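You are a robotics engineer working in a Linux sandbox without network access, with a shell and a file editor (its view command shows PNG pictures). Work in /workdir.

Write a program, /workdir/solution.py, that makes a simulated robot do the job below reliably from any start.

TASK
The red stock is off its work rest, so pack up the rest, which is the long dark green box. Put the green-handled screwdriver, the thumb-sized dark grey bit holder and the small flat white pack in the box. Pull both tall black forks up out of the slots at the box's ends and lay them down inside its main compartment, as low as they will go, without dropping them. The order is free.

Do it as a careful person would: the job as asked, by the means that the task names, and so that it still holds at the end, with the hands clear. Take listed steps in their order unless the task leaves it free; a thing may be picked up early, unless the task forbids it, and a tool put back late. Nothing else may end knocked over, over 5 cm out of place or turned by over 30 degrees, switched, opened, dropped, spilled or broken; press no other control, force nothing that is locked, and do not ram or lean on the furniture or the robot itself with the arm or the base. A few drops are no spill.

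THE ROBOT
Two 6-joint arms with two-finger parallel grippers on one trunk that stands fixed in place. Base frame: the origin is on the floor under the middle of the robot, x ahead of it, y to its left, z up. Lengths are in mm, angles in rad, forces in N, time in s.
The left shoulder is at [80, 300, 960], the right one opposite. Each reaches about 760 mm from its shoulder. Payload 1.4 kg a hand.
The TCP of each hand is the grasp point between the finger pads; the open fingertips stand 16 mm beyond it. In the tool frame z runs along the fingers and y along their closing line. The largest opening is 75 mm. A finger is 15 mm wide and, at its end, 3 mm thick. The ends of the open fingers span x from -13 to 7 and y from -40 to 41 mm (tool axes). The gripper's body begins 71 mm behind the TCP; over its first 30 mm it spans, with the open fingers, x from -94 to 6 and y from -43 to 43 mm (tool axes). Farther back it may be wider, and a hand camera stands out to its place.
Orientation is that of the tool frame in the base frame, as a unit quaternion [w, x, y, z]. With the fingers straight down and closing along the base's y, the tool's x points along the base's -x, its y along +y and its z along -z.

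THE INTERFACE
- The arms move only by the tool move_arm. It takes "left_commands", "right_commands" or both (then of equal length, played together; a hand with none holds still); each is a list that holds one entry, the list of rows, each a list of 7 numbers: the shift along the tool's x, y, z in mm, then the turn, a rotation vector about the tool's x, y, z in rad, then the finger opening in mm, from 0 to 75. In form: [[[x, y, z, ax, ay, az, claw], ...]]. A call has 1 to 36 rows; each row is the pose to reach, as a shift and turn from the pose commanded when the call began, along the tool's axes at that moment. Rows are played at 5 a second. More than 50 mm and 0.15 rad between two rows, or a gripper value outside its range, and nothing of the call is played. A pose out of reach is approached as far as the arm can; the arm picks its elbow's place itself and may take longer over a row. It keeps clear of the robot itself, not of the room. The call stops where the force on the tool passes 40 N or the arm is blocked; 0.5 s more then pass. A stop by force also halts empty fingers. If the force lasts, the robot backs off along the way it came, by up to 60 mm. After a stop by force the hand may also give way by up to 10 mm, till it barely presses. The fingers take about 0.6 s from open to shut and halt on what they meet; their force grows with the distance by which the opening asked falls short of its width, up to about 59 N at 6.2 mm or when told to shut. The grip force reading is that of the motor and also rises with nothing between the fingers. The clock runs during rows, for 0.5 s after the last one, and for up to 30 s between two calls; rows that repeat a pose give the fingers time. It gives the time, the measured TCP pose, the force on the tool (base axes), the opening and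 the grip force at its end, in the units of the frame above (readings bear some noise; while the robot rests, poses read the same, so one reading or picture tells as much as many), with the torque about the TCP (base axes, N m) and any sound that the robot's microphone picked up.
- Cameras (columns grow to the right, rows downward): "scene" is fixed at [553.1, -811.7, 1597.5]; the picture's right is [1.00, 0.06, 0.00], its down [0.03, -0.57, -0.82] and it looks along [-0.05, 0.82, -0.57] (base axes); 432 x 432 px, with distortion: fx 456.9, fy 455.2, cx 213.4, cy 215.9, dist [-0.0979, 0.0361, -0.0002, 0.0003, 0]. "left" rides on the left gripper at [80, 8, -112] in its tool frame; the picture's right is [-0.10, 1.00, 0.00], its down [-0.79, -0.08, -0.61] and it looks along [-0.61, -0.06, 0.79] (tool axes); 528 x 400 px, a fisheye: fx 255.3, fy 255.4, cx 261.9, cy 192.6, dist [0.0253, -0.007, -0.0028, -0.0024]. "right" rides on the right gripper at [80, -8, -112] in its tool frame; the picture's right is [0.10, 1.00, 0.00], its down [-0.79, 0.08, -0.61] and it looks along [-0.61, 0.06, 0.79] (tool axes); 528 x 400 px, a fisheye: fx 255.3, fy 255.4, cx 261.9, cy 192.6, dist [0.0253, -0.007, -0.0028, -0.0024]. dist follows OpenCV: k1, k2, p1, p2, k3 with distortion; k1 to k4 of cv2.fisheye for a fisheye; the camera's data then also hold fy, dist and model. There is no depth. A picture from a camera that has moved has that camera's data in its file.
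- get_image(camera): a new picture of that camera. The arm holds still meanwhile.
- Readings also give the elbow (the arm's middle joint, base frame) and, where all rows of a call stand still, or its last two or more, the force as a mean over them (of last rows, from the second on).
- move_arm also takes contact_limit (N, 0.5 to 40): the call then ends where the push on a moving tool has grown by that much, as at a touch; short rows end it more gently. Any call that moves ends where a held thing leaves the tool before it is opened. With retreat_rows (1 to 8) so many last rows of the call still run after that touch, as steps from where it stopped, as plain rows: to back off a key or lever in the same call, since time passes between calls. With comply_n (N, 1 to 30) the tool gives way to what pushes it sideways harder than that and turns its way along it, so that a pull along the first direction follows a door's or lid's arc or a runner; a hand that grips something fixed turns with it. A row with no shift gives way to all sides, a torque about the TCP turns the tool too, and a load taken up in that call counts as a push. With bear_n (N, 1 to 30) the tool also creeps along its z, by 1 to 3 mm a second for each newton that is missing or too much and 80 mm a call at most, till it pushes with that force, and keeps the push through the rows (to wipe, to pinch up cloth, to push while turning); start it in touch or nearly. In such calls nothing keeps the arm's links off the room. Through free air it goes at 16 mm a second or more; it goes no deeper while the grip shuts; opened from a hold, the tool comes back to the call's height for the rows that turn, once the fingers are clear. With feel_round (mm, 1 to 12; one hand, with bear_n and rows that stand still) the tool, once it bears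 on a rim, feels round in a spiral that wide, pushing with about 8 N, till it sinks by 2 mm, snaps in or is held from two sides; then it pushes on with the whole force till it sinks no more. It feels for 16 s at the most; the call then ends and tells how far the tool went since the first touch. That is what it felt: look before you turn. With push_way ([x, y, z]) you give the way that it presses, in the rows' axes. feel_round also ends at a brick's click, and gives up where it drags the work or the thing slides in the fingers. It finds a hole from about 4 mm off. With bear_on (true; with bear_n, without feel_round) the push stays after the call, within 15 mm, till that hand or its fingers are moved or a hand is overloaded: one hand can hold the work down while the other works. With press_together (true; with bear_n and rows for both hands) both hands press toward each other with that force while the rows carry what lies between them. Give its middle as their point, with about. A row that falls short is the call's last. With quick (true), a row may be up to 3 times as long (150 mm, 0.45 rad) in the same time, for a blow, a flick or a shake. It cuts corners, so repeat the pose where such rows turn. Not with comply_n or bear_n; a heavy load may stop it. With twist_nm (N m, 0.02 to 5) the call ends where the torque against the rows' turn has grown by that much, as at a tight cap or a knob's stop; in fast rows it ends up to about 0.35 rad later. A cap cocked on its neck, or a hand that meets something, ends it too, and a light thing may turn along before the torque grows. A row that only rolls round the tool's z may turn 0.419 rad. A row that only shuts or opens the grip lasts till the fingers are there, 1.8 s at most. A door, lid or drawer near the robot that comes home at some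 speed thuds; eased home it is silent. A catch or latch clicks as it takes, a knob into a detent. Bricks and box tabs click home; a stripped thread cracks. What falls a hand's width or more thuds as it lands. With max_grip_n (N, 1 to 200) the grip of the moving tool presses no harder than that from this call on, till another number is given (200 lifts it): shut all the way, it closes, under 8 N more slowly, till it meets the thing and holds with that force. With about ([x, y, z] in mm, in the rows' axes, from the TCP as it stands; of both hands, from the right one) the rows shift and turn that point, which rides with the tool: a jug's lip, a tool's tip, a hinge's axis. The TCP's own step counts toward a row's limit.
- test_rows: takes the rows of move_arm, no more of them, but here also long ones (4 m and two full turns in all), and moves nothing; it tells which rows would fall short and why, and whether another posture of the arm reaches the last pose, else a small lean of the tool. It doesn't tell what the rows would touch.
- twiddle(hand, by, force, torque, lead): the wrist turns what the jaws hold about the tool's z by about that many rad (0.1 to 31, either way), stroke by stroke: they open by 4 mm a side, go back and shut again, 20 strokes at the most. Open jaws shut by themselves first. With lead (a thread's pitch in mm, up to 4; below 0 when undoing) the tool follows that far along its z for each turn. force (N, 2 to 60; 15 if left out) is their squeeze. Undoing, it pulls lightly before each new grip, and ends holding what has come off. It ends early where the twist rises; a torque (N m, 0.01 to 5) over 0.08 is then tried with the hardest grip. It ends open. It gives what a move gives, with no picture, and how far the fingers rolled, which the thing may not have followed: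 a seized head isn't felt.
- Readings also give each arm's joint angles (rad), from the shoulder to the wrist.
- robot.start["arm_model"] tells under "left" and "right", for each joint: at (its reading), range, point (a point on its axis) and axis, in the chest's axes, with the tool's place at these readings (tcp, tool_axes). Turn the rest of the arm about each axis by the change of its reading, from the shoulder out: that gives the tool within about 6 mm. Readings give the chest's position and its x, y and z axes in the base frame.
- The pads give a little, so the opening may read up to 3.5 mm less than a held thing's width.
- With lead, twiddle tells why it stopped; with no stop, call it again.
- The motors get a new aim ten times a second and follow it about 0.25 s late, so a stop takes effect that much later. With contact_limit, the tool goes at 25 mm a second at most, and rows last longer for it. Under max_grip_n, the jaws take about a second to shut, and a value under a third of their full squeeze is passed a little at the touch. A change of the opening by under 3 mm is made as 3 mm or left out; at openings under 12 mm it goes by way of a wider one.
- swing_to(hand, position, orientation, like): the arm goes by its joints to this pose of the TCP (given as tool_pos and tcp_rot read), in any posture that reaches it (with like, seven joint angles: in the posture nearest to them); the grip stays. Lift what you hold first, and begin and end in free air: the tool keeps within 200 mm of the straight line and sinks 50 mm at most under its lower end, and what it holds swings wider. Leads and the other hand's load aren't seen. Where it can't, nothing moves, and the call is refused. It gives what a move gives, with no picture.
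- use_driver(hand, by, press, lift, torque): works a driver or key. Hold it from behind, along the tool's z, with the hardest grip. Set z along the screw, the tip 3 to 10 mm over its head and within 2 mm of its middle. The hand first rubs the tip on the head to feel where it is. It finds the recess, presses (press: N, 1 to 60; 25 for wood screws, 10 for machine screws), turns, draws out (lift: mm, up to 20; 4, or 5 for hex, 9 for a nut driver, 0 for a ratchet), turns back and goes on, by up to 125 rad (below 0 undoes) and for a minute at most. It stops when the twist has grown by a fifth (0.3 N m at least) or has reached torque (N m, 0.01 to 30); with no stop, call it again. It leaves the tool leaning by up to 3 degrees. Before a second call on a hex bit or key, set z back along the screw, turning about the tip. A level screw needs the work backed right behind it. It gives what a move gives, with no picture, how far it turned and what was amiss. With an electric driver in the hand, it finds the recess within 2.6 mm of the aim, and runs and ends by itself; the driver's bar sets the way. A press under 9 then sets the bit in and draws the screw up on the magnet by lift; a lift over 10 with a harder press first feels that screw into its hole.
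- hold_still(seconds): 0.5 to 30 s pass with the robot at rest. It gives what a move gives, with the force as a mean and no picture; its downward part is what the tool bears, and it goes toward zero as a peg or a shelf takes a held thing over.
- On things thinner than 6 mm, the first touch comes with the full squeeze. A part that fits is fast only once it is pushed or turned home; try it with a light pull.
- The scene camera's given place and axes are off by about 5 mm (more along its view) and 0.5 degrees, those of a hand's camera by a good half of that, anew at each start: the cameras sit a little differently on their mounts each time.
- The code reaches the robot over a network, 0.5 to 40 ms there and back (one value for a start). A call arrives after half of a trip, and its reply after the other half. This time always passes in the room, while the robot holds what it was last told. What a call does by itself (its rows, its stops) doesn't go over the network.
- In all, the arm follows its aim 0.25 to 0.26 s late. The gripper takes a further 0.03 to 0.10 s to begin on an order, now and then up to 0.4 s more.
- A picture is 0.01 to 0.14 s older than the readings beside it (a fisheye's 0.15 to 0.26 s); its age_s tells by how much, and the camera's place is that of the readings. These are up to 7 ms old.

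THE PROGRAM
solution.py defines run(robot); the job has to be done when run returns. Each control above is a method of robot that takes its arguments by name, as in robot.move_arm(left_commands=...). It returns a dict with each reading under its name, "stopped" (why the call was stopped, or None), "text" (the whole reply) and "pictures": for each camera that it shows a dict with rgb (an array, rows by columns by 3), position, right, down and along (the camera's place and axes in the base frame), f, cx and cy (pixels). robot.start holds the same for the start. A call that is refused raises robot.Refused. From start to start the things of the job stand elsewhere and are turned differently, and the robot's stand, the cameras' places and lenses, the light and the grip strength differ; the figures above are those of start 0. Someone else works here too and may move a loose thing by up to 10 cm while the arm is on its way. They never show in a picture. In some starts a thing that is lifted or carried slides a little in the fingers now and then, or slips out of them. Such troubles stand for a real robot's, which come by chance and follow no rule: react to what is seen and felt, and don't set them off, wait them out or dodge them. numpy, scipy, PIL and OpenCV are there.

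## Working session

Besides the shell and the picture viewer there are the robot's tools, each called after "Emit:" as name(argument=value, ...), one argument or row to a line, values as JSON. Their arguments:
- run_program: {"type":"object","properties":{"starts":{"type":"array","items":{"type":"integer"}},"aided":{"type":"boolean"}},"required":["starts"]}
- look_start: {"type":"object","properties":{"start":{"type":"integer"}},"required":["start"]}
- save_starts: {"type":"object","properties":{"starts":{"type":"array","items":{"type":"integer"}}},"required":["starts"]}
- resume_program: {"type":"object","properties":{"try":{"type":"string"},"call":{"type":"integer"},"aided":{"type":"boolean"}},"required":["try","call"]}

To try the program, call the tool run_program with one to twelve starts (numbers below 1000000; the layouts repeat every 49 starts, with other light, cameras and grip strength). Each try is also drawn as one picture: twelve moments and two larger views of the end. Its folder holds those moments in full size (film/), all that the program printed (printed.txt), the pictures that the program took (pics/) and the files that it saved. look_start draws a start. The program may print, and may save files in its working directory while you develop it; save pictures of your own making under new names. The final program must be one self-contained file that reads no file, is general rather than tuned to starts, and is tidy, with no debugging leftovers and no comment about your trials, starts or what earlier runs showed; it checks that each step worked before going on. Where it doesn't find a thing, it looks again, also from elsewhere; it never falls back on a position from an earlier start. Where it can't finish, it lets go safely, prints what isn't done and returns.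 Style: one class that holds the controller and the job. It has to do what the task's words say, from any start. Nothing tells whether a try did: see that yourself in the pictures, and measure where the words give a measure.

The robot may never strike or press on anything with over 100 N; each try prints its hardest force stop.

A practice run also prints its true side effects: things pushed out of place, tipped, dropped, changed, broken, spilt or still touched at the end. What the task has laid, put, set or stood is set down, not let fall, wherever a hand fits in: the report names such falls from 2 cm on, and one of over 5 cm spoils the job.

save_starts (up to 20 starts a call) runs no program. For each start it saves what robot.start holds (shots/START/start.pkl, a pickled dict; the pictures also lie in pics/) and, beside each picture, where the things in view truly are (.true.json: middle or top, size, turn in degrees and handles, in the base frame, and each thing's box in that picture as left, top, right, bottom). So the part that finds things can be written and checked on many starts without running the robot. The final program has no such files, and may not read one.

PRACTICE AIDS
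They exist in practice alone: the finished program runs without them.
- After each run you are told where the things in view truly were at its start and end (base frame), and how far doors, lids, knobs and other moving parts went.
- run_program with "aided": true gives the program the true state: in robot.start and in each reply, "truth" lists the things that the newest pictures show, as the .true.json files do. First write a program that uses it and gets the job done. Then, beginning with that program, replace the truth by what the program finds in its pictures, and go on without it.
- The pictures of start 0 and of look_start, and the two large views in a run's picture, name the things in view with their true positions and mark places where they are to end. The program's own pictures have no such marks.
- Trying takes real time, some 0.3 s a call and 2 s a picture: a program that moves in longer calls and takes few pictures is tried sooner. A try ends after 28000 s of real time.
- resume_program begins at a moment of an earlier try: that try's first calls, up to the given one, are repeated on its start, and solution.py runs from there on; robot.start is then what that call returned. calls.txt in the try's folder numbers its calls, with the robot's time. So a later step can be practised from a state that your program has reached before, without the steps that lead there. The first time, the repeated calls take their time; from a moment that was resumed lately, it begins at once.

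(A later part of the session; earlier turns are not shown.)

```bash
cd /workdir; cat src/ctrl.py src/forks.py dev/exp2.py dev/debug.py
```

```text
# Likely errors: of the joint readings and of a camera on its mount, and the joints' play from move to move.
ERROR = np.r_[np.array([1.5, 1.5, 1.5, 3, 3, 4]) * DEG, 2.5, 2.5, 3.5, 0.005, 0.005, 0.005]
CAMERAS = {'left': ERROR, 'right': ERROR, 'scene': 2 * ERROR}
PLAY = np.array([0.15, 0.1, 0.1, 0.15, 0.15, 0.15]) * DEG
FRICTION = np.array([0.15, 0.45, 0.28, 0.25, 0.22, 0.27]) * DEG


def sag(q):
    """How far the shoulder gives beyond its reading under the arm's weight."""
    reach = UPPER * np.sin(q[..., 1]) + FORE * np.sin(q[..., 1] + q[..., 2] - BEND)
    return (reach[..., None] - 300) * [0, 0.0015 * DEG, 0, 0, 0, 0]


class Trouble(Exception):
    """A step did not work."""


class Packer:
    """Calibrates the arms on what the hands see, then packs the rest."""

    def __init__(self, robot):
        self.robot, self.state = robot, robot.start
        self.error = {camera: np.zeros(12) for camera in CAMERAS}
        self.lag = {hand: np.zeros(6) for hand in SIDE}  # how far each joint trails its command
        self.opening = {hand: 75.0 for hand in SIDE}
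        self.load = {hand: np.zeros((0, 3)) for hand in SIDE}  # points of the held thing, in the tool frame
        self.box = np.eye(4)
        self.standing = dict(SLOTS)  # the forks still in their slots, in the box frame
        self.blocks = {}  # other obstacles by name: pose in the box frame and half sizes
        self.packed = {}  # the things that lie in the box, in its frame
        self.field = BOX_FIELD

    # Moving

    def call(self, name, **arguments):
        reply = getattr(self.robot, name)(**arguments)
        if 'time' in reply:
            self.state = reply
        return reply

    def reading(self, hand):
        return np.array(self.state[hand + '_joint angles'])[JOINTS]

    def joints(self, hand):
        q = self.reading(hand)
        return q + sag(q) + self.error[hand][:6]

    def pose(self, hand):
        return fk(SIDE[hand], self.joints(hand))

    def width(self, hand):
        return self.state[hand + '_grip_width']

    def play(self, hand, path, opening=None, pace=30.0, **limits):
        """Follows true tool poses at `pace` mm a row, easing in and out. Tells whether it ran to the end."""
        side = SIDE[hand]
        path = np.concatenate([self.pose(hand)[None], path])
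        steps = to_twist(inv(path[:-1]) @ path[1:])
        lengths = np.maximum(np.linalg.norm(steps[:, :3], axis=1), 300 * np.linalg.norm(steps[:, 3:], axis=1))
        marks = np.r_[0, np.cumsum(lengths + 1e-6)]
        count = int(np.ceil(1.4 * marks[-1] / pace))
        t = np.minimum(np.arange(count + 2) / count, 1)
        t -= 0.3 * np.sin(2 * np.pi * t) / (2 * np.pi)
        at = np.minimum(np.interp(t * marks[-1], marks, np.arange(len(marks))), len(steps) - 1e-9)
        q = ik(side, path[at.astype(int)] @ from_twist(steps[at.astype(int)] * (at % 1)[:, None])) - self.error[hand][:6]
        lags = [self.lag[hand]]
        for step in np.diff(q, axis=0):
            lags.append(np.clip(lags[-1] + step * FRICTION / (0.15 * DEG), -FRICTION, FRICTION))
        poses = fk(side, q - sag(q) + lags)
        openings = self.opening[hand] + t * (0 if opening is None else opening - self.opening[hand])
        for part in np.array_split(np.arange(1, len(t)), (len(t) + 34) // 36):
            rows = np.c_[to_twist(inv(poses[part[0] - 1]) @ poses[part]), openings[part].clip(0, 75)]
            reply = self.call('move_arm', **{hand + '_commands': [rows.tolist()]}, **limits)
            self.lag[hand], self.opening[hand] = lags[part[-1]], openings[part[-1]]
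            if reply['stopped'] or 'out of reach' in reply['text']:
                return False
        return True

    def line(self, hand, target, **options):
        return self.play(hand, between(self.pose(hand), target, 12)[1:], **options)

    def settle(self, hand, target, within=1.5):
        """Takes up what the soft joints have fallen short by."""
        for _ in range(3):
            miss = to_twist(inv(self.pose(hand)) @ target)
            if np.linalg.norm(miss[:3]) < within and np.linalg.norm(miss[3:]) < within * DEG:
                return
            self.line(hand, target, pace=8)

    def grip(self, hand, opening, **limits):
        self.opening[hand] = opening
        self.call('move_arm', **{hand + '_commands': [[[0.0] * 6 + [float(opening)]] * 3]}, **limits)
        return self.width(hand)

    def go(self, hand, target, room=20.0, pace=40.0):
        """Goes round all obstacles to a pose in free air."""
        for _ in range(3):
            way = self.route(hand, self.joints(hand), ik(SIDE[hand], target), room)
            arrived = self.play(hand, fk(SIDE[hand], way), pace=pace)
            self.check_hold(hand)
            if arrived:
                return
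        raise Trouble(f'the {hand} arm does not get through')

    def check_hold(self, hand):
        if len(self.load[hand]) and self.width(hand) < 4:
            self.load[hand] = self.load[hand][:0]
            raise Trouble('it slipped out of the fingers')

    def park(self, hand):
        if abs(self.joints(hand) - PARKED).max() > 0.2:
            self.go(hand, fk(SIDE[hand], PARKED))

    # Keeping clear

    def heights(self, names):
        """The height map of the box with some of the things that lie in it."""
        heights = BOX_HEIGHTS.copy()
        for name in names:
            points = apply(self.packed[name], SHAPES[name]['dense'])
            np.maximum.at(heights, cells(points), points[:, 2])
        return heights

    def map_box(self):
        self.field = distance_field(self.heights(self.packed))

    def distance(self, points, skip=()):
        """How far points of the box frame are from all obstacles but those named."""
        d = field_distance(self.field, points)
        forks = {name: (T @ shift(z=116), np.array([56, 12.5, 116])) for name, T in self.standing.items()}
        for name, block in {**forks, **self.blocks}.items():
            if name not in skip:
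                d = np.minimum(d, block_distance(*block, points))
        return np.minimum(d, points[..., 2])

    def balls(self, hand, q):
        """Middles of the balls that cover the arm, the wrist and the camera."""
        frames = np.stack(links(SIDE[hand], q), -3)[..., BALLS[:, 0].astype(int), :, :]
        return apply(frames, BALLS[:, None, 1:4])[..., 0, :]

    def slack(self, hand, q):
        """Degrees that the tightest joint has left; an almost straight elbow counts as its limit."""
        q = q - self.error[hand][:6]
        left = np.minimum(q - RANGE[:, 0], RANGE[:, 1] - q)
        return np.minimum(left.min(-1), q[..., 2] - BEND - 14 * DEG) / DEG

    def room(self, hand, T, opening, load=None, skip=()):
        """Clearance of the arm, and of its load, at tool poses, and the slack of its joints."""
        q = ik(SIDE[hand], T)
        points = np.concatenate(hand_parts(opening) + ([] if load is None else [load]))
        to_box = inv(self.box)
        hand_room = self.distance(apply(to_box @ T, points), skip).min(-1)
        arm_room = (self.distance(apply(to_box, self.balls(hand, q)), skip) - BALLS[:, 4]).min(-1)
        return np.minimum(hand_room, arm_room), self.slack(hand, q)

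    def route(self, hand, start, goal, room):
        """Joint angles along a short way that keeps clear of the things and of the robot itself."""
        others = self.balls(OTHER[hand], self.joints(OTHER[hand]))
        own, load = BALLS[:, 0] < 2, self.load[hand]
        opening = self.width(hand)

        def clearance(q):
            T, balls = fk(SIDE[hand], q), self.balls(hand, q)
            outer = np.concatenate([apply(T, np.r_[PALM[::6], [[0, 0, 16]], load[::3]]), balls[:, BALLS[:, 0] == 3]], 1)
            to_own = np.linalg.norm(outer[:, :, None] - balls[:, None, own], axis=-1) - BALLS[own, 4]
            to_other = np.linalg.norm(outer[:, :, None] - others, axis=-1) - BALLS[:, 4] - 40
            return np.min([self.room(hand, T, opening, load)[0], to_own.min((1, 2)), to_other.min((1, 2)),
                           outer[..., 0].min(1) - 120], 0)

        def length(a, b):
            return np.linalg.norm((b - a) * [450, 450, 400, 250, 200, 120], axis=-1)

        ends = clearance(np.array([start, goal])) - 2

        def leg(a, b):
            q = np.linspace(a, b, int(length(a, b) / 12) + 2)
            need = np.minimum(room, np.minimum(ends[0] + 0.15 * length(q, start), ends[1] + 0.15 * length(q, goal)))
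            free = all((clearance(q[k]) >= need[k]).all() for k in (slice(None, None, 5), slice(None)))
            return q[1:] if free else None

        direct = leg(start, goal)
        if direct is not None:
            return direct
        rng = np.random.default_rng(0)
        vias = start + rng.random((1500, 1)) * (goal - start)
        vias += rng.random((1500, 1)) * rng.normal([0, -0.5, 0, 0, 0, 0], [0.4, 0.4, 0.5, 0.5, 0.3, 0.5], (1500, 6))
        vias = vias[self.slack(hand, vias) > 4]
        vias = vias[clearance(vias) > room]
        reached = [[], []]
        for via in vias[np.argsort(length(start, vias) + length(vias, goal))][:300]:
            out, back = leg(start, via), leg(via, goal)
            if out is not None and back is not None:
                return np.r_[out, back]
            reached = [known + [via] * (way is not None) for known, way in zip(reached, (out, back))]
        for a, b in itertools.product(reached[0][::3][:12], reached[1][::3][:12]):
            if leg(a, b) is not None:
                return np.r_[leg(start, a), leg(a, b), leg(b, goal)]
        raise Trouble(f'there is no free way for the {hand} arm')

    # The forks

    def resting_place(self, name, way):
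        """The lowest pose in which a fork can lie, its prongs pointing along `way` times y, and how high it is.

        The cans roll aside a little for the far half, which goes down first and meets them from the side."""
        shape = SHAPES[name]
        under = np.r_[shape['outer'], shape['dense'][::97]]
        under = under[under[:, 1] * way > 0] * [1, 0, 1] - [0, 0, FORK_MIDDLE]
        firm = self.heights(set(self.packed) - set(CANS))
        full = self.heights(self.packed)
        giving = np.maximum(firm, ndimage.minimum_filter(full, 9))
        slopes = np.linspace(-0.4, 0.4, 21)

        def lie(X):
            flat = shift(X[:, 0], X[:, 1]) @ turn('z', X[:, 2]) @ turn('x', -way * np.pi / 2)
            at = cells(apply(flat, under))
            ground = np.where(under[:, 0] > 0, giving[at], full[at])
            middles = (ground[:, None] - slopes[:, None] * under[:, 2]).max(-1)
            best = (middles + abs(slopes)).argmin(1)
            pitch = turn('x', way * np.arctan(slopes[best]))
            return shift(z=middles[np.arange(len(X)), best]) @ flat @ pitch @ shift(0, -way * FORK_THICK / 2, -FORK_MIDDLE)

        def score(X):
            poses = lie(X)
            points = [apply(shift(z=5) @ tilted(poses, way, angle * DEG), shape['outer']) for angle in (0, 15, 30, 45)]
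            walls = np.min([field_distance(BOX_FIELD, each).min(1) for each in points], 0)
            height = points[0][..., 2].max(1) + points[0][..., 2].mean(1)
            gaps = field_distance(self.field, points[0])
            return (-height + 20 * np.minimum(walls - 2, 0) + gaps.min(1)
                    + 3 * np.minimum(gaps[:, shape['outer'][:, 0] < 0].min(1) - 4, 0))

        X, value = search(score, (-50, -150, -0.3), (50, 150, 0.3), 600, 20)
        return lie(X[None])[0], -value

    def plan_release(self, hand, name, rest, grasp=None):
        """Chooses the grasp, unless it is given, and the way to lay a fork down.

        No hand fits over a flat fork that far out. So its far edge is set down first; then the jaws open and
        the near edge rides down the lower finger, which goes as deep as the wall allows."""
        way, outer = np.sign(rest[1, 2]), SHAPES[name]['outer']
        half = np.array(FORKS[name], float)
        rise = half[:half[:, 1].argmax() + 1]
        face = SHAPES[name]['dense'][::41] * [1, 0, 1]

        def poses(X):
            up, out, dip, first, last, where = X[:, :6].T
            held = shift(-out, 0, up) @ turn('y', dip - np.pi / 2) @ DOWN if grasp is None else grasp
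            touch = self.box @ tilted(rest, way, first) @ held
            edge = shift(-np.interp(where, rise[:, 1], rise[:, 0]), way * FORK_THICK / 2, where)
            free = from_twist(np.c_[0 * X[:, :3], X[:, 6:]]) @ touch
            free[:, :3, 3] = (self.box @ tilted(rest, way, last) @ edge)[:, :3, 3]
            return held, touch, free @ shift(3, -way * 37.5, -16)

        def score(X):
            held, touch, free = poses(X)
            stages = [(touch, 40), (between(touch, free, 3)[1], 58), (free, 75), (free @ shift(z=-30), 75)]
            if grasp is None:
                slot = self.box @ self.standing[name] @ held
                stages += [(slot @ shift(z=-60), 75), (slot, 75), (shift(z=PULL) @ slot, 25)]
            clear, slack = np.min([self.room(hand, T, opening, skip=[name]) for T, opening in stages], 0)
            value = -X[:, 4] / DEG + 4 * np.minimum(clear - 7, 0) + 2 * np.minimum(slack - 4, 0)
            if grasp is None:
                pads = apply(held, [[-3, 0, 10], [-3, 0, -5]])[:, :, None]
                off = np.linalg.norm(pads[..., ::2] - half_edge, axis=-1).min(-1)
                off = np.where(np.linalg.norm(pads - face, axis=-1).min(-1) < 7, off, -off)
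                palm = apply(held, PALM)[..., 0].max(1)
                value += 2 * np.minimum(off.min(1) - 9, 0) + 4 * np.minimum(-64 - palm, 0)
            return value - 3 * np.linalg.norm(X[:, 6:], axis=1)

        half_edge = outer[outer[:, 1] > 0][:, ::2]
        low = [70, 20, -10 * DEG, 20 * DEG, 3 * DEG, 60] + [-0.45] * 3
        high = [190, 45, 60 * DEG, 70 * DEG, 55 * DEG, 180] + [0.45] * 3
        X, value = search(score, low, high, 240, 30)
        held, touch, free = poses(X[None])
        return {'grasp': held.reshape(4, 4), 'touch': touch[0], 'free': free[0], 'tilt': X[3], 'value': value, 'X': X}

    def plan_descent(self, hand, name, plan):
        """Two poses on the way down into the box: one over the rim and one short of the touch."""
        load = apply(inv(plan['grasp']), SHAPES[name]['outer'])

        def path(X):
            fork = plan['touch'] @ inv(plan['grasp']) @ shift(z=FORK_MIDDLE)
            over = shift(*X[:, :3].T) @ fork @ from_twist(np.c_[0 * X[:, :3], X[:, 3:6]]) @ inv(fork) @ plan['touch']
            return over, shift(X[:, 6], X[:, 7], X[:, 8]) @ plan['touch']

        def score(X):
            over, short = path(X)
            upper, lower = between(over, short, 6), between(short, plan['touch'], 4)[:-1]
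            clear, slack = self.room(hand, np.concatenate([upper, lower]), FORK_THICK, skip=[name])
            gaps = [self.distance(apply(inv(self.box) @ T, load), [name]).min(-1) for T in (upper, lower)]
            return (np.minimum(gaps[0][0], 30) + 2 * np.minimum(gaps[0], 12).min(0) + np.minimum(gaps[1], 8).sum(0)
                    + 4 * np.minimum(clear.min(0) - 8, 0) + 4 * np.minimum(slack.min(0) - 4, 0)
                    - 10 * np.linalg.norm(X[:, 3:6], axis=1) - 0.03 * np.linalg.norm(X[:, 6:], axis=1))

        X, value = search(score, (-40, -20, 40, -0.3, -0.3, -0.9, -20, -15, 20), (40, 60, 140, 0.3, 0.3, 0.9, 20, 15, 50))
        return [T[0] for T in path(X[None])]


def rest_at(x, y, yaw, z, way=1):
    return shift(x, y, z + 12.5) @ turn('z', yaw * DEG) @ turn('x', -way * np.pi / 2)


def run(robot):
    p = Debug(robot)
    try:
        p.note('box', p.find_box(), to_twist(p.box))
        p.blocks.update(strip=(shift(-220), np.array([85, 400, 55])), left=(shift(0, 700), np.array([300, 350, 100])), right=(shift(0, -750), np.array([300, 350, 100])))
        for h in SIDE:
            T = p.pose(h); p.line(h, shift(-15, 0, max(1010 - T[2, 3], 0)) @ T)
        p.park('right')
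        views, share = p.calibrate()
        p.note('cal', share, to_twist(p.box), {k: np.r_[e[:6] / DEG, e[6:9]] for k, e in p.error.items()})
        close = [v for v, e in zip(views, inv(p.box) @ p.eyes(views)) if e[0, 3] > -340]
        p.find_cans(close)
        p.note('cans', {k: (T[:3, 3], np.arctan2(T[1, 2], T[0, 2]) / DEG) for k, T in p.packed.items()})
        for name, hand, rest in (('wide fork', 'left', rest_at(-28, -222, -6, 12)), ('narrow fork', 'right', rest_at(-28, -222, -6, 37) @ turn('x', 4 * DEG))):
            plan = p.plan_release(hand, name, rest); p.note('plan', plan['X'] * [1, 1, 57.3, 57.3, 57.3, 1, 57.3, 57.3, 57.3], plan['value'])
            G = plan['grasp']
            p.go(hand, p.box @ p.standing[name] @ G @ shift(z=-60))
            v = p.look(hand); B, share = p.fit([v], p.box, p.rest_edges(), (3, 3, 2, 0, 0, 0.005)); p.note('refit', share, to_twist(inv(p.box) @ B))
            slot = p.box @ p.standing[name] @ G
            p.line(hand, slot, pace=12); p.settle(hand, slot)
            p.grip(hand, 0)
            p.look(hand); p.note('true', p.truth(name))
            p.line(hand, shift(z=PULL / 2) @ slot, pace=8)
            p.line(hand, shift(z=PULL) @ slot, pace=8)
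            del p.standing[name]
            V = [p.look(hand), p.look('scene')]
            F, share = p.fit(V, p.pose(hand) @ inv(G), SHAPES[name]['edges'], (4, 2, 4, 0.02, 0.1, 0.02))
            p.note('held', share, to_twist(G @ inv(p.pose(hand)) @ F) * [1, 1, 1, 57.3, 57.3, 57.3], p.truth(name), apply(F, [[0, 0, 112]]))
            p.load[hand] = apply(inv(G), SHAPES[name]['outer'])
            over, short = p.plan_descent(hand, name, plan)
            p.go(hand, over); p.look('scene'); p.note('true', p.truth(name))
            p.line(hand, short, pace=8); p.settle(hand, short)
            p.line(hand, plan['touch'], pace=5); p.note('touch miss', (p.pose(hand) - plan['touch'])[:3, 3])
            p.look(hand); p.look('scene'); p.note('true', p.truth(name), p.truth('oil'))
            p.play(hand, p.pose(hand)[None] @ shift(z=0.1), pace=0.03, opening=None) if 0 else None
            p.grip(hand, 40); p.load[hand] = p.load[hand][:0]
            p.line(hand, plan['free'], opening=75, pace=6); p.note('free miss', (p.pose(hand) - plan['free'])[:3, 3])
            p.look(hand); p.look('scene'); p.note('true', p.truth(name))
            p.line(hand, plan['free'] @ shift(z=-30), pace=5)
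            p.look(hand); p.look('scene'); p.note('true', p.truth(name), p.truth('oil'))
            p.packed[name] = rest; p.map_box()
            p.line(hand, shift(z=30) @ plan['free'] @ shift(z=-70), pace=15)
            p.vantage(hand, (-150, 0, 290), (0, -80, 20))
            p.park(hand)
    except Exception:
        traceback.print_exc()
    p.dump()


import pickle, time, traceback
np.set_printoptions(precision=1, suppress=True, linewidth=200)


class Debug(Packer):
    def __init__(self, robot):
        self.log = [('start', {}, robot.start, None)]
        self.clock = time.time()
        self.notes = {}
        super().__init__(robot)

    def call(self, name, **arguments):
        reply = super().call(name, **arguments)
        self.log.append((name, arguments, reply, dict(last={a: b for a, b in self.state.items() if a not in ('pictures', 'truth')},
                        error={h: e.copy() for h, e in self.error.items()}, box=self.box.copy(), blocks=dict(self.blocks))))
        head = '%3d %4.0fs' % (len(self.log) - 1, time.time() - self.clock)
        if name == 'move_arm':
            h = 'left' if 'left_commands' in arguments else 'right'
            odd = [l for l in reply['text'].split('\n') if not l.startswith(('time', 'left_', 'right_', 'chest', 'left joints', 'right joints'))]
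            print(head, h[0], 'n', len(arguments[h + '_commands'][0]), 'at', (inv(self.box) @ self.pose(h))[:3, 3], 'q', np.round(self.joints(h) / DEG), 'F', reply[h + '_wrist_force'],
                  'w', reply[h + '_grip_width'], reply[h + '_grip_force'], reply['stopped'] or '', odd or '')
        else:
            print(head, name, arguments)
        return reply

    def note(self, name, *values):
        self.notes.setdefault(name, []).append((len(self.log) - 1,) + values)
        print('   #', name, *values)

    def truth(self, name):
        for _, _, reply, _ in self.log[::-1]:
            for t in reply.get('truth') or []:
                if name in t['name']:
                    return t

    def dump(self):
        pickle.dump(self.log, open('log.pkl', 'wb'))
        pickle.dump(self.notes, open('notes.pkl', 'wb'))
```

```bash
cd /workdir; cat src/edges.py src/see.py; cat dev/common.py dev/replay.py dev/mock.py
```

```text
def loft(rings, step, dark=True):
    """Samples of the edges of a solid through counter-clockwise rings, given from its bottom to its top.

    Each holds a point, the edge's direction and the normals of its two faces (turned inward on a pale thing)."""
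    around, up = np.roll(rings, -1, 1) - rings, np.diff(rings, axis=0)
    sides = unit(np.cross(around[:-1], up)) * (1 if dark else -1)
    top = 0 * sides[:1] + [0, 0, 1 if dark else -1]
    faces = np.concatenate([-top, sides, top])
    edges = np.concatenate([np.stack([rings, around, faces[:-1], faces[1:]], 2),
                            np.stack([rings[:-1], up, sides, np.roll(sides, 1, 1)], 2)]).reshape(-1, 4, 3)
    counts = (np.linalg.norm(edges[:, 1], axis=1) / step + 0.7).astype(int)
    return np.array([(start + span * (k + 0.5) / count, unit(span), a, b)
                     for (start, span, a, b), count in zip(edges, counts) for k in range(count)])


def prism(outline, low, high, step=8.0, dark=True):
    return loft(np.array([[(x, y, z) for x, y in outline] for z in (low, high)], float), step, dark)


def lathe(profile, sides=12):
    """The rings of a round thing, from its radius at some heights."""
    a = np.linspace(0, 2 * np.pi, sides, endpoint=False)
    return np.array([np.c_[r * np.cos(a), r * np.sin(a), z + 0 * a] for z, r in profile])


def moved(T, edges):
    return edges @ T[:3, :3].T + np.outer([1, 0, 0, 0], T[:3, 3])


def oblong(half_x, half_y, radius, steps=5):
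    a = np.linspace(0, np.pi / 2, steps)
    quarter = np.c_[half_x - radius + radius * np.cos(a), half_y - radius + radius * np.sin(a)]
    return np.r_[quarter, quarter[::-1] * [-1, 1], -quarter, quarter[::-1] * [1, -1]]


def round_shape(profile, dark):
    return {'edges': loft(lathe(profile), 5, dark), 'outer': lathe(along(profile, 14, False), 8).reshape(-1, 3),
            'dense': lathe(along(profile, 1.5, False), 90).reshape(-1, 3)}


def flat_shape(outline, thickness, dark):
    """A plate that stands in the x-z plane."""
    grid = np.mgrid[-60:60:1.5, 0:240:1.5].reshape(2, -1).T
    inside = grid[[cv2.pointPolygonTest(np.float32(outline), point.tolist(), False) >= 0 for point in grid]]

    def faces(points):
        return np.concatenate([np.insert(points, 1, side * thickness / 2, 1) for side in (-1, 1)])

    return {'edges': moved(turn('x', np.pi / 2), prism(outline, -thickness / 2, thickness / 2, 8, dark)),
            'outer': faces(along(outline, 12)), 'dense': faces(inside)}


def box_edges():
    """The rim, but for the handles, and the three sides of the label that the rim leaves in sight."""
    rim = prism(oblong(134.3, 293, 52.6), 105.8, 111, 12)
    label = prism([(-33, -136.6), (29, -136.6), (29, 95), (-33, 95)], 0, 0.1, 6, dark=False)
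    label = label[(label[:, 0, 0] < 25) & (label[:, 0, 2] > 0.09)]
    return np.r_[rim[abs(rim[:, 0, 0]) > 65], moved(shift(-122.5, 0, 55) @ turn('y', -1.816), label)]


BOX_EDGES = box_edges()
SHAPES = {name: flat_shape(half + [(-x, z) for x, z in half[-2::-1]], FORK_THICK, True) for name, half in FORKS.items()}
SHAPES.update({name: round_shape(profile, False) for name, profile in CANS.items()})


def sample(image, pixels):
    """Values at pixels of any shape, 0 outside the picture."""
    flat = np.resize(pixels.astype(np.float32), (pixels[..., 0].size // 1000 + 1, 1000, 2))
    values = cv2.remap(image, flat, None, cv2.INTER_LINEAR).reshape((-1,) + image.shape[2:])
    return values[:pixels[..., 0].size].reshape(pixels.shape[:-1] + image.shape[2:])


def hide(view, mask, points):
    """Clears the part of a mask that a convex thing covers."""
    if points[:, 2].min() > 0:
        cv2.fillConvexPoly(mask, cv2.convexHull(project(view, points).astype(np.int32)), 0)


def silhouette(view, T, edges):
    """Pixels of the edges, their outward directions and which of them outline the thing, at poses in the camera's frame."""
    point, way, a, b = (edges[:, k] @ np.swapaxes(T[..., :3, :3], -1, -2) for k in range(4))
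    point = point + T[..., None, :3, 3]
    out = unit(np.cross(point, way))
    out *= np.sign((out * (a + b)).sum(-1, keepdims=True))
    pixels = project(view, point)
    seen = ((a * point).sum(-1) * (b * point).sum(-1) < 0) & (point[..., 2] > 20) & (sample(view['mask'], pixels) > 0)
    return pixels, unit(project(view, point + out) - pixels), seen


def contrast(view, T, edges, spans):
    """How much brighter it is some pixels outside the edges than inside, summed, for each pose."""
    pixels, out, seen = silhouette(view, T, edges)
    steps = [sample(view['grey'], pixels + span * out) - sample(view['grey'], pixels - span * out) for span in spans]
    return (np.tanh(np.array(steps) / 60) * seen).sum((0, -1))


def find_edges(view, T, edges, reach):
    """The edges that show within `reach` pixels of where they are expected, their rays, and how many should show."""
    pixels, out, seen = silhouette(view, T, edges)
    pixels, out, edges = pixels[seen], out[seen], edges[seen]
    steps = np.arange(-reach, reach + 0.1, 0.5)
    rise = (sample(view['slope'], pixels[:, None] + steps[:, None] * out[:, None]) * out[:, None]).sum(-1)
    best = (rise * (1 - 0.5 * (steps / reach) ** 2)).argmax(1).clip(1, len(steps) - 2)
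    a, b, c = np.take_along_axis(rise, best[:, None] + [-1, 0, 1], 1).T
    found = (b > 4) & (b >= a) & (b >= c)
    offset = steps[best] + 0.25 * (a - c) / np.minimum(a - 2 * b + c, -1e-6)
    return edges[found], unproject(view, (pixels + offset[:, None] * out)[found]), len(edges)


def edge_miss(T, edges, rays):
    """Angles by which rays miss their edges, each at its own pose in the camera's frame."""
    point, way = ((T[..., :3, :3] @ edges[:, k, :, None])[..., 0] for k in range(2))
    return (unit(np.cross(point + T[..., :3, 3], way)) * rays).sum(-1)


def least_squares(residuals, x, spread, scales):
    """Robust Gauss-Newton steps; `spread` is how far each parameter is likely to be from zero."""
    for scale in scales:
        r = residuals(x)
        J = np.stack([(residuals(x + step / 1000) - r) * 1000 for step in np.diag(spread)], 1)
        weighted = J.T / (scale ** 2 + r ** 2)
        x = x - spread * np.linalg.solve(weighted @ J + np.eye(len(x)), weighted @ r + x / spread)
    return x


def features(view):
    """Descriptors and rays of the picture's distinct points."""
    grey, mask = (cv2.resize(view[name].astype(np.uint8), None, fx=2, fy=2, interpolation=cv2.INTER_CUBIC)
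                  for name in ('grey', 'mask'))
    points, descriptors = cv2.SIFT_create(2000, contrastThreshold=0.015).detectAndCompute(grey, mask)
    pixels = np.array([point.pt for point in points]) / 2 - 0.375
    return np.sqrt(descriptors / descriptors.sum(1, keepdims=True)), unproject(view, pixels)


def match(a, b):
    """Pairs of rays that see the same points in two pictures."""
    likeness = a[0] @ b[0].T
    i, j = np.arange(len(likeness)), likeness.argmax(1)
    best, mutual = likeness[i, j], likeness.argmax(0)[j] == i
    likeness[i, j] = 0
    clear = mutual & (1 - best < 0.64 * (1 - likeness.max(1)))
    rays = np.stack([a[1][clear], b[1][j[clear]]], 1)
    if len(rays) > 15:
        _, agree = cv2.findEssentialMat(*(rays[:, k, :2] / rays[:, k, 2:] for k in (0, 1)),
                                        np.eye(3), cv2.RANSAC, 0.99, 0.005, 200)
        if agree is not None and agree.sum() > 15:
            return np.random.default_rng(0).permutation(rays[agree[:, 0] > 0])[:50]
    return rays[:0]


def ray_miss(eyes, rays):
    """Angles by which pairs of rays miss each other."""
    rays = (eyes[..., :3, :3] @ rays[..., None])[..., 0]
    normals = np.cross((eyes[:, 0, :3, 3] - eyes[:, 1, :3, 3])[:, None], rays)
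    return (normals[:, 0] * rays[:, 1]).sum(-1) / np.sqrt((normals ** 2).sum((1, 2)) + 1)

    # Seeing

    def look(self, camera):
        """A new picture with all that is needed to measure in it."""
        if camera in SIDE:
            self.call('hold_still', seconds=0.7)
        view = dict(self.call('get_image', camera=camera)['pictures'][camera], camera=camera, q=np.zeros(6))
        view['mount'] = shift(*view['position'])
        view['mount'][:3, :3] = Rotation.from_matrix(np.c_[view['right'], view['down'], view['along']]).as_matrix()
        if camera in SIDE:
            view['q'] = self.reading(camera)
            view['mount'] = inv(fk(SIDE[camera], view['q'])) @ view['mount']
        view['grey'] = 255 * (view['rgb'].mean(2).astype(np.float32) / 255) ** 0.65
        smooth = cv2.GaussianBlur(view['grey'], (0, 0), 0.7)
        view['slope'] = np.dstack([cv2.Sobel(smooth, -1, 1, 0), cv2.Sobel(smooth, -1, 0, 1)]) / 8
        view['mask'] = self.unhidden(view)
        return view

    def eyes(self, views, error=None, play=0.0):
        """The true poses of the cameras that took the pictures."""
        errors = np.array([(error or self.error)[view['camera']] for view in views])
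        side, q = np.array([SIDE.get(view['camera'], 0) for view in views]), np.array([view['q'] for view in views])
        tools = np.where(side[:, None, None], fk(side, q + sag(q) + errors[:, :6] + play), np.eye(4))
        return tools @ np.array([view['mount'] for view in views]) @ from_twist(errors[:, 6:])

    def unhidden(self, view):
        """The part of a picture that lies within the lens's circle and shows no part of the robot."""
        mask = np.zeros(view['grey'].shape, np.uint8)
        cv2.circle(mask, (int(view['cx']), int(view['cy'])), 288, 1, -1)
        to_eye = inv(self.eyes([view])[0])
        for hand in SIDE:
            for part in hand_parts(self.width(hand)):
                hide(view, mask, apply(to_eye @ self.pose(hand), part))
            for middle, radius in zip(apply(to_eye, self.balls(hand, self.joints(hand))), BALLS[:, 4]):
                if middle[2] > 2 * radius:
                    size = 1.2 * view['f'] * radius / np.linalg.norm(middle)
                    cv2.circle(mask, project(view, middle).astype(int).tolist(), int(size), 0, -1)
        return cv2.erode(mask, np.ones((11, 11)), borderValue=0)

    def fit(self, views, pose, edges, freedom, reaches=(6, 3, 2), matches=None):
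        """A thing's pose refined on its edges, and the share of them that show.

        With rays matched between the pictures, the errors of arms and cameras are fitted as well."""
        known = np.concatenate(list(self.error.values()))
        spread = np.r_[np.array(freedom) + 1e-6, np.tile(PLAY, len(views)), np.concatenate(list(CAMERAS.values()))]
        spread = spread[:None if matches else -len(known)]

        def unpack(x):
            error = dict(zip(CAMERAS, (x[-len(known):] if matches else known).reshape(-1, 12)))
            return pose @ from_twist(x[:6]), self.eyes(views, error, x[6:6 + 6 * len(views)].reshape(-1, 6)), error

        def residuals(x):
            T, eyes, _ = unpack(x)
            misses = [0.5 * edge_miss((inv(eyes) @ T)[owners], *found)] if len(owners) else []
            return 255 * np.concatenate(misses + ([ray_miss(eyes[matches[0]], matches[1])] if matches else [[]]))

        x, owners, expected = np.zeros(len(spread)), [], 1
        if matches:
            x = least_squares(residuals, x, spread, (16, 8, 4, 2, 1))
        for reach in reaches:
            T, eyes, _ = unpack(x)
            seen = [find_edges(view, inv(eye) @ T, edges, reach) for view, eye in zip(views, eyes)]
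            owners = np.repeat(np.arange(len(views)), [len(rays) for _, rays, _ in seen])
            found = [np.concatenate([each[k] for each in seen]) for k in (0, 1)]
            expected = sum(each[2] for each in seen)
            if len(owners) < 10:
                return pose, 0.0
            x = least_squares(residuals, x, spread, (reach / 3, reach / 4))
        T, _, self.error = unpack(x)
        return T, (abs(residuals(x)[:len(owners)]) < 0.6).sum() / expected

    def hunt(self, views, pose, edges, reach, spans=(1.5, 4), size=240):
        """The pose within `reach` of the given one whose outline stands out best."""
        to_eyes = inv(self.eyes(views))

        def score(twists):
            poses = pose @ from_twist(twists)
            return sum(contrast(view, T @ poses, edges, spans) for view, T in zip(views, to_eyes))

        return pose @ from_twist(search(score, -np.array(reach), reach, size)[0])

    def rest_edges(self):
        forks = np.concatenate([BOX_EDGES[:0]] + [moved(T, SHAPES[name]['edges']) for name, T in self.standing.items()])
        return np.r_[BOX_EDGES, forks[forks[:, 0, 2] > RIM + 5]]

    def find_box(self):
        """Finds the box roughly, anywhere on the bench ahead, from the scene camera."""
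        views, edges = [self.look('scene')], self.rest_edges()
        self.box = self.hunt(views, shift(620, 0, BENCH), edges[::4], (200, 350, 0, 0, 0, 0.4), (3, 8), 1000)
        self.box = self.hunt(views, self.box, edges[::2], (60, 60, 0, 0, 0, 0.2), size=600)
        self.box, share = self.fit(views, self.box, edges, (10, 10, 0, 0, 0, 0.03), (4, 2))
        return share

    def vantage(self, hand, eye, target, room=35.0):
        """Brings a hand's camera close to `eye`, with `target` in the clear; both are in the box frame."""
        def score(q):
            T = fk(SIDE[hand], q)
            camera = inv(self.box) @ T @ shift(80, 0, -112)
            aim = unit(apply(inv(camera), [target])[:, 0]) @ unit(np.array([-0.25, 0, 1]))
            clear, slack = self.room(hand, T, 75.0)
            return (-np.linalg.norm(camera[:, :3, 3] - eye, axis=1) - 900 * (1 - aim)
                    + 10 * np.minimum(clear - room, 0) + 30 * np.minimum(slack - 6, 0))

        q, _ = search(score, *(np.array([[-50, -30, 35, -80, 15, -112], [70, 80, 150, 80, 165, 112]]) * DEG))
        self.go(hand, fk(SIDE[hand], q), room)
        return self.look(hand)

    def calibrate(self):
        """Shows each hand's camera the room in unlike postures and fits the errors of arms and cameras."""
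        views, points, pairs, rays = [], [], [], []

        def add(view):
            views.append(view)
            points.append(features(view))
            for i, other in enumerate(points[:-1]):
                rays.extend(match(other, points[-1]))
                pairs.extend([(i, len(points) - 1)] * (len(rays) - len(pairs)))

        def fit(views, reaches):
            return self.fit(views, self.box, self.rest_edges(), (20, 20, 2, 0, 0, 0.05), reaches,
                            (np.array(pairs), np.array(rays)))

        for hand, side in SIDE.items():
            for posture in POSTURES:
                self.go(hand, fk(side, posture), 45)
                add(self.look(hand))
            fit(views, ())
            self.box = self.hunt(views, self.box, self.rest_edges()[::3], (50, 50, 0, 0, 0, 0.05))
            for y in (20, 130):
                add(self.vantage(hand, (-180, side * y, 290), (0, side * (100 - 2 * y), 20), 45))
            self.park(hand)
        self.box, share = fit(views + [self.look('scene')], (8, 5, 3, 2))
        return views, share

    def find_cans(self, views):
        """Finds the cans in the box, the clearer one first, and hides it from the search for the other."""
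        views = [dict(view, mask=view['mask'].copy()) for view in views]
        missing = set(CANS)
        while missing:
            found = {}
            for name in missing:
                lying = shift(z=CANS[name][0][1]) @ turn('y', np.pi / 2)
                edges = moved(lying, SHAPES[name]['edges'])
                pose = self.hunt(views, self.box @ shift(z=FLOOR), edges[::3], (80, 200, 0, 0, 0, np.pi), (2, 6), 600)
                pose, share = self.fit(views, pose, edges, (3, 3, 0.5, 0, 0, 0.05), (4, 2))
                found[name] = share, pose @ lying
            name = max(found, key=lambda name: found[name][0])
            share, pose = found[name]
            if share < 0.15:
                break
            missing.remove(name)
            self.packed[name] = inv(self.box) @ pose
            for view, eye in zip(views, self.eyes(views)):
                hide(view, view['mask'], apply(inv(eye) @ pose, 1.15 * SHAPES[name]['outer']))
        self.map_box()
import pickle, json, glob, os, numpy as np, cv2
def starts():
    return sorted(int(os.path.basename(p)) for p in glob.glob('/workdir/shots/*') if os.path.exists(p+'/start.pkl'))
def load(s):
    d=pickle.load(open(f'/workdir/shots/{s}/start.pkl','rb'))
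    T={}
    for c in ['scene','left','right']:
        for t in json.load(open(f'/workdir/shots/{s}/pics/000_{c}.true.json'))['things']:
            T.setdefault(t['name'],t)
    return d,T
def save(name,rgb):
    cv2.imwrite(f'/workdir/view/{name}.png',np.ascontiguousarray(rgb[...,::-1]))
def up(rgb,k):
    return cv2.resize(rgb,None,fx=k,fy=k,interpolation=cv2.INTER_CUBIC)
def sheet(ims,n):
    h=max(i.shape[0] for i in ims); w=max(i.shape[1] for i in ims)
    rows=(len(ims)+n-1)//n
    o=np.zeros((rows*h,n*w,3),np.uint8)
    for k,i in enumerate(ims):
        o[k//n*h:k//n*h+i.shape[0],k%n*w:k%n*w+i.shape[1]]=i
    return o
def label(im,t):
    im=np.ascontiguousarray(im).copy()
    cv2.putText(im,str(t),(5,20),0,0.6,(255,255,0),2); return im
def rundir(n):
    n,_,s=str(n).partition(':'); return sorted(glob.glob(f'/workdir/runs/{int(n):03d}_'+(f'start{s}' if s else '*')))[0]
def log(n): return pickle.load(open(rundir(n)+'/log.pkl','rb'))
def pics(n):
    L=pickle.load(open(rundir(n)+'/log.pkl','rb')); o=[]
    for i,(name,k,r,x) in enumerate(L):
        if name=='get_image':
            c=k['camera']; p=dict(r['pictures'][c]); p.update(i=i,cam=c,state=x['last'],truth=r.get('truth')); o.append(p)
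    return o
def gam(im,g=0.6): return (255*(im/255.)**g).astype(np.uint8)
def grid(im,x0,y0,sx,sy,step=20):
    im=np.ascontiguousarray(im).copy()
    for x in range(-1000,1400,step):
        u=int(round((x-x0)/sx))
        if 0<=u<im.shape[1]: im[::4,u]=(255,0,0); cv2.putText(im,str(x),(u+1,10),0,0.35,(255,255,0))
        u=int(round((x-y0)/sy))
        if 0<=u<im.shape[0]: im[u,::4]=(255,0,0); cv2.putText(im,str(x),(0,u-1),0,0.35,(255,255,0))
    return im
import time
from common import *
from lib import *
np.set_printoptions(precision=1,suppress=True,linewidth=200)
class Still:
    """answers get_image from given pictures"""
    def __init__(s,start): s.start=start; s.pics=start['pictures']
    def hold_still(s,**k): return {}
    def get_image(s,camera): return dict(pictures={camera:s.pics[camera]})
def viewof(p,pic):
    p.state=pic['state']; p.robot.pics={pic['cam']:pic}; return p.look(pic['cam'])
def show(p):
    for c,w in p.error.items(): print('  ',c,w[:6]/DEG,'mount',w[6:9],w[9:]/DEG)
def twist(T): return to_twist(T)*[1,1,1,1/DEG,1/DEG,1/DEG]
def overlay(p,v,pose,edges,k=2,im=None,col=(255,0,0),g=.6):
    im=up(gam(v['rgb'],g),k) if im is None else im
    px,out,seen=silhouette(v,inv(p.eyes([v])[0])@pose,edges)
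    for u in ((px[seen]+.5)*k-.5): cv2.circle(im,tuple(np.round(u).astype(int).tolist()),k//2,col,-1)
    return im
def tint(v):
    im=gam(v['rgb']).copy(); im[v['mask']==0,0]=160; return im
"""kinematic stand-in for the robot: checks rows, plays them exactly"""
import sys; sys.path.insert(0,'/workdir/dev')
from lib import *
from common import load
class Mock:
    class Refused(Exception): pass
    def __init__(s,n):
        d,T=load(n); s.start=dict(d,truth=list(T.values())); s.st={k:v for k,v in d.items() if k!='pictures'}
    def reply(s): return dict(s.st,stopped=None,text='time')
    def hold_still(s,**k): return s.reply()
    def get_image(s,camera): return dict(pictures={camera:s.start['pictures'][camera]},text='taken')
    def move_arm(s,**k):
        h='left' if 'left_commands' in k else 'right'; R=np.array(k[h+'_commands'][0]); assert len(R)<=36
        T=fk(SIDE[h],np.array(s.st[h+'_joint angles'])[JOINTS])@from_twist(np.r_[np.zeros((1,6)),R[:,:6]])
        d=to_twist(inv(T[:-1])@T[1:]); assert np.linalg.norm(d[:,:3],axis=1).max()<50 and np.linalg.norm(d[:,3:],axis=1).max()<.15,d
        q=ik(SIDE[h],T); assert (q>RANGE[:,0]).all() and (q<RANGE[:,1]).all() and (q[:,2]>BEND).all(),q/DEG
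        s.st[h+'_joint angles']=list(np.insert(q[-1],2,0)); s.st[h+'_grip_width']=max(R[-1,6],20); return s.reply()
if __name__=='__main__':
    g={}; exec(compile(open('/workdir/solution.py').read(),'/workdir/solution.py','exec'),g)
    import os; os.chdir('/tmp')
    for n in sys.argv[1:]: g['run'](Mock(int(n)))
```

```bash
cd /workdir; ls runs runs/010_start14 runs/010_start14/pics; cat runs/010_start14/printed.txt | tail -90 | cut -c1-260
```

```text
runs:
003_start13
005_start0
006_start0
007_start14
008_start14
009_start11
009_start14
009_start5
010_start14

runs/010_start14:
calls.txt
film
film.png
log.pkl
notes.pkl
pics
printed.txt
solution.py

runs/010_start14/pics:
000_left.json
000_left.png
000_right.json
000_right.png
000_scene.json
000_scene.png
001_scene.json
001_scene.png
009_left.json
009_left.png
013_left.json
013_left.png
017_left.json
017_left.png
021_left.json
021_left.png
025_left.json
025_left.png
029_left.json
029_left.png
035_left.json
035_left.png
040_right.json
040_right.png
044_right.json
044_right.png
048_right.json
048_right.png
052_right.json
052_right.png
056_right.json
056_right.png
060_right.json
060_right.png
064_right.json
064_right.png
067_scene.json
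067_scene.png
071_left.json
071_left.png
076_left.json
076_left.png
081_left.json
081_left.png
082_scene.json
082_scene.png
085_scene.json
085_scene.png
093_left.json
093_left.png
094_scene.json
094_scene.png
098_left.json
098_left.png
099_scene.json
099_scene.png
102_left.json
102_left.png
103_scene.json
103_scene.png
109_left.json
109_left.png
114_right.json
114_right.png
121_right.json
121_right.png
126_right.json
126_right.png
127_scene.json
127_scene.png
129_scene.json
129_scene.png
135_right.json
135_right.png
136_scene.json
136_scene.png
140_right.json
140_right.png
141_scene.json
141_scene.png
144_right.json
144_right.png
145_scene.json
145_scene.png
149_right.json
149_right.png
 55  168s l n 2 at [-41.1 252.5 173.9] q [-7. 22. 85.  3. 82. -3.] F [-1.9, 0.1, -0.6] w 75.0 0.1  
 56  170s l n 3 at [-40.9 250.9 174. ] q [-7. 22. 85.  3. 82. -3.] F [-0.7, 0.0, -0.4] w 24.6 60.2  
 57  172s hold_still {'seconds': 0.7}
 58  172s get_image {'camera': 'left'}
   # true None
 59  175s l n 8 at [-40.9 254.6 201.6] q [-8. 22. 77. 11. 82. -3.] F [-4.4, -1.7, -5.3] w 24.6 60.0  
 60  181s l n 11 at [-45.4 252.1 248.5] q [-7. 24. 62. 25. 82. -3.] F [-6.9, 0.4, -5.7] w 24.6 59.9  
 61  182s hold_still {'seconds': 0.7}
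 62  183s get_image {'camera': 'left'}
 63  184s get_image {'camera': 'scene'}
   # held 0.42016806722689076 [ 0.5 -0.4 -0.6 -0.5 -1.3  0.5] None [[ 670.6  354.5 1135.1]]
 64  209s l n 20 at [-54.2 -37.2 188.1] q [15. 41. 45. 47. 78. 96.] F [-0.5, 1.8, -0.3] w 24.6 60.0  
 65  210s get_image {'camera': 'scene'}
   # true None
 66  214s l n 17 at [ -32.8 -105.6  136. ] q [ 22.  56.  30.  48.  81. 100.] F [-8.0, 3.8, -4.0] w 24.6 59.8  
 67  215s l n 2 at [ -32.8 -106.4  127.7] q [ 22.  54.  34.  45.  82. 101.] F [-2.0, 1.3, -3.9] w 24.6 59.4  
 68  216s l n 3 at [ -33.  -104.4  143.9] q [ 22.  54.  33.  46.  81. 101.] F [7.7, -3.3, 0.7] w 24.6 59.5  
 69  217s l n 3 at [ -32.8 -106.4  135.2] q [ 22.  54.  34.  45.  81. 101.] F [-0.5, 0.2, -0.5] w 24.6 60.6  
 70  221s l n 16 at [-16.5 -98.9  94.9] q [ 20.  55.  42.  35.  81. 100.] F [0.4, -0.3, 0.4] w 24.6 60.0  
   # touch miss [ 1.5 -0.   7.4]
 71  222s hold_still {'seconds': 0.7}
 72  223s get_image {'camera': 'left'}
 73  224s get_image {'camera': 'scene'}
   # true None {'name': 'oil spray button', 'centre': [676.0, 146.0, 943.0], 'moves': 'slides', 'axis': [0.05, 1.0, 0.0], 'now': -0.0, 'shut_open': [0.0, 3.0]}
 74  225s l n 3 at [-16.  -99.9  96.4] q [ 20.  55.  42.  35.  80. 100.] F [2.7, -1.0, 0.3] w 39.7 0.6  
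 75  230s l n 30 at [-19.2 -42.   90.7] q [ 12.  61.  31.  51.  63. 107.] F [-8.5, 0.4, -1.4] w 74.7 0.1  
   # free miss [ 4.7 -3.  13.5]
 76  232s hold_still {'seconds': 0.7}
 77  233s get_image {'camera': 'left'}
 78  233s get_image {'camera': 'scene'}
   # true None
 79  235s l n 9 at [-38.3 -22.9  91.5] q [ 10.  54.  41.  51.  62. 105.] F [9.3, -1.1, 1.9] w 74.7 0.0  
 80  235s hold_still {'seconds': 0.7}
 81  236s get_image {'camera': 'left'}
 82  237s get_image {'camera': 'scene'}
   # true None {'name': 'oil spray button', 'centre': [676.0, 146.0, 943.0], 'moves': 'slides', 'axis': [0.05, 1.0, 0.0], 'now': -0.0, 'shut_open': [0.0, 3.0]}
 83  240s l n 8 at [-52.9  -1.5 167.3] q [  8.  52.  28.  64.  62. 104.] F [-4.3, 0.1, -0.8] w 74.7 0.1  
 84  247s l n 22 at [-160.5  -80.2  189.3] q [28. 39. 35. 64. 79.  3.] F [8.5, -3.9, 4.6] w 74.7 0.1  
 85  252s l n 22 at [-141.3  -75.1  175.6] q [ 38.  38.  43.  68. 101. -99.] F [2.3, -1.9, 2.7] w 74.7 0.0  
 86  252s hold_still {'seconds': 0.7}
 87  253s get_image {'camera': 'left'}
 88  258s l n 29 at [-426.4  280.9  262.2] q [-25. -25.  85.  80.  90.  -0.] F [1.5, -0.8, -0.7] w 74.7 0.0  
   # plan [103.5  37.3   0.5  29.    3.1 162.1   6.5   2.7   8.5] -66.36703996019656
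 89  269s r n 18 at [ -97.2 -261.4  155.1] q [ 23.  13. 118. -41. 113.   1.] F [0.9, 0.0, 1.9] w 75.0 0.1  
 90  270s hold_still {'seconds': 0.7}
 91  270s get_image {'camera': 'right'}
   # refit 0.15333333333333332 [-1.5 -1.8  0.1  0.   0.  -0. ]
 92  272s r n 8 at [ -40.9 -260.6  154.4] q [ 20.  23. 104. -37. 111.  -0.] F [-4.8, -0.4, -0.5] w 75.0 0.1  
 93  273s r n 2 at [ -39.  -259.9  152. ] q [ 20.  24. 104. -37. 111.  -0.] F [-8.1, -2.8, -1.0] w 75.0 0.1  
 94  274s r n 2 at [ -38.  -259.   154.5] q [ 20.  24. 104. -37. 110.   0.] F [-0.1, -0.3, -0.4] w 75.0 0.0  
 95  274s r n 2 at [ -38.3 -261.1  152.5] q [ 20.  24. 104. -37. 111.   0.] F [5.1, 1.6, -0.1] w 75.0 0.0  
 96  276s r n 3 at [ -38.9 -262.7  151.1] q [ 20.  24. 104. -37. 111.  -0.] F [3.5, 2.0, -0.1] w 24.8 60.5  
 97  278s hold_still {'seconds': 0.7}
 98  278s get_image {'camera': 'right'}
   # true None
 99  284s r n 9 at [ -39.7 -258.8  156.2] q [ 20.  23. 100. -27. 111.   1.] F [1.3, -0.2, -7.3] w 24.6 59.8  
100  289s r n 15 at [ -45.5 -261.6  248.4] q [ 20.  17.  91. -18. 110.   0.] F [1.7, -0.3, -2.3] w 24.8 60.1  
101  291s hold_still {'seconds': 0.7}
102  291s get_image {'camera': 'right'}
103  292s get_image {'camera': 'scene'}
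   # held 0.3191489361702128 [ 4.5 -1.1 -3.5 -0.5 -1.4 -0.6] None [[ 664.2 -159.7 1154. ]]
104  310s r n 18 at [ -74.6 -114.5  202.4] q [ 41.  47.  39.  37. 127. -63.] F [-0.3, -1.5, -1.2] w 24.8 60.0  
105  311s get_image {'camera': 'scene'}
   # true None
106  316s r n 14 at [ -45.5 -119.4  132.7] q [ 38.  58.  31.  38. 127. -61.] F [-9.9, -8.3, -5.1] w 24.8 59.9  
107  317s r n 2 at [ -46.7 -118.8  128.3] q [ 39.  58.  32.  38. 127. -61.] F [11.6, 9.7, 1.4] w 24.8 59.9  
108  318s r n 3 at [ -47.7 -120.   135.3] q [ 39.  56.  34.  37. 127. -61.] F [-1.8, -1.3, -2.2] w 24.8 59.6  
109  320s r n 12 at [ -36.5 -119.9  113.2] q [ 38.  57.  39.  30. 127. -61.] F [-5.9, -3.9, -1.9] w 24.8 60.1  
   # touch miss [ 0.6  0.4 13.4]
110  321s hold_still {'seconds': 0.7}
111  322s get_image {'camera': 'right'}
112  323s get_image {'camera': 'scene'}
   # true None {'name': 'oil spray button', 'centre': [674.0, 144.0, 943.0], 'moves': 'slides', 'axis': [0.06, 1.0, 0.0], 'now': -0.0, 'shut_open': [0.0, 3.0]}
113  324s r n 3 at [ -36.1 -119.6  114. ] q [ 38.  57.  39.  30. 127. -61.] F [-5.7, -4.3, -2.2] w 39.8 0.1  
114  330s r n 15 at [-36.4 -77.3 107.3] q [ 39.  61.  32.  31. 120. -60.] F [-5.4, -7.9, -3.4] w 73.0 0.0  
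   # free miss [ 10.9 -11.5  14.5]
115  332s hold_still {'seconds': 0.7}
116  333s get_image {'camera': 'right'}
117  333s get_image {'camera': 'scene'}
   # true None
118  337s r n 12 at [-67.9 -70.4 108. ] q [ 42.  52.  47.  27. 119. -58.] F [13.3, 9.7, 1.8] w 72.8 0.1  
119  338s hold_still {'seconds': 0.7}
120  339s get_image {'camera': 'right'}
121  339s get_image {'camera': 'scene'}
   # true None {'name': 'oil spray button', 'centre': [651.0, 145.0, 943.0], 'moves': 'slides', 'axis': [0.11, 0.99, 0.0], 'now': -0.0, 'shut_open': [0.0, 3.0]}
122  344s r n 8 at [-115.2  -64.9  152.9] q [ 45.  46.  45.  39. 120. -57.] F [-5.0, -6.4, -4.6] w 73.0 0.0  
123  348s r n 34 at [-77.4 -91.7 185.1] q [ 31.  45.  34.  56. 106. 111.] F [0.6, 1.1, 1.6] w 73.0 0.1  
124  349s hold_still {'seconds': 0.7}
125  350s get_image {'camera': 'right'}
126  353s r n 22 at [-416.6 -497.5  262.4] q [-25. -26.  85.  80.  90.  -0.] F [0.9, 1.9, -2.9] w 73.0 0.0  
```

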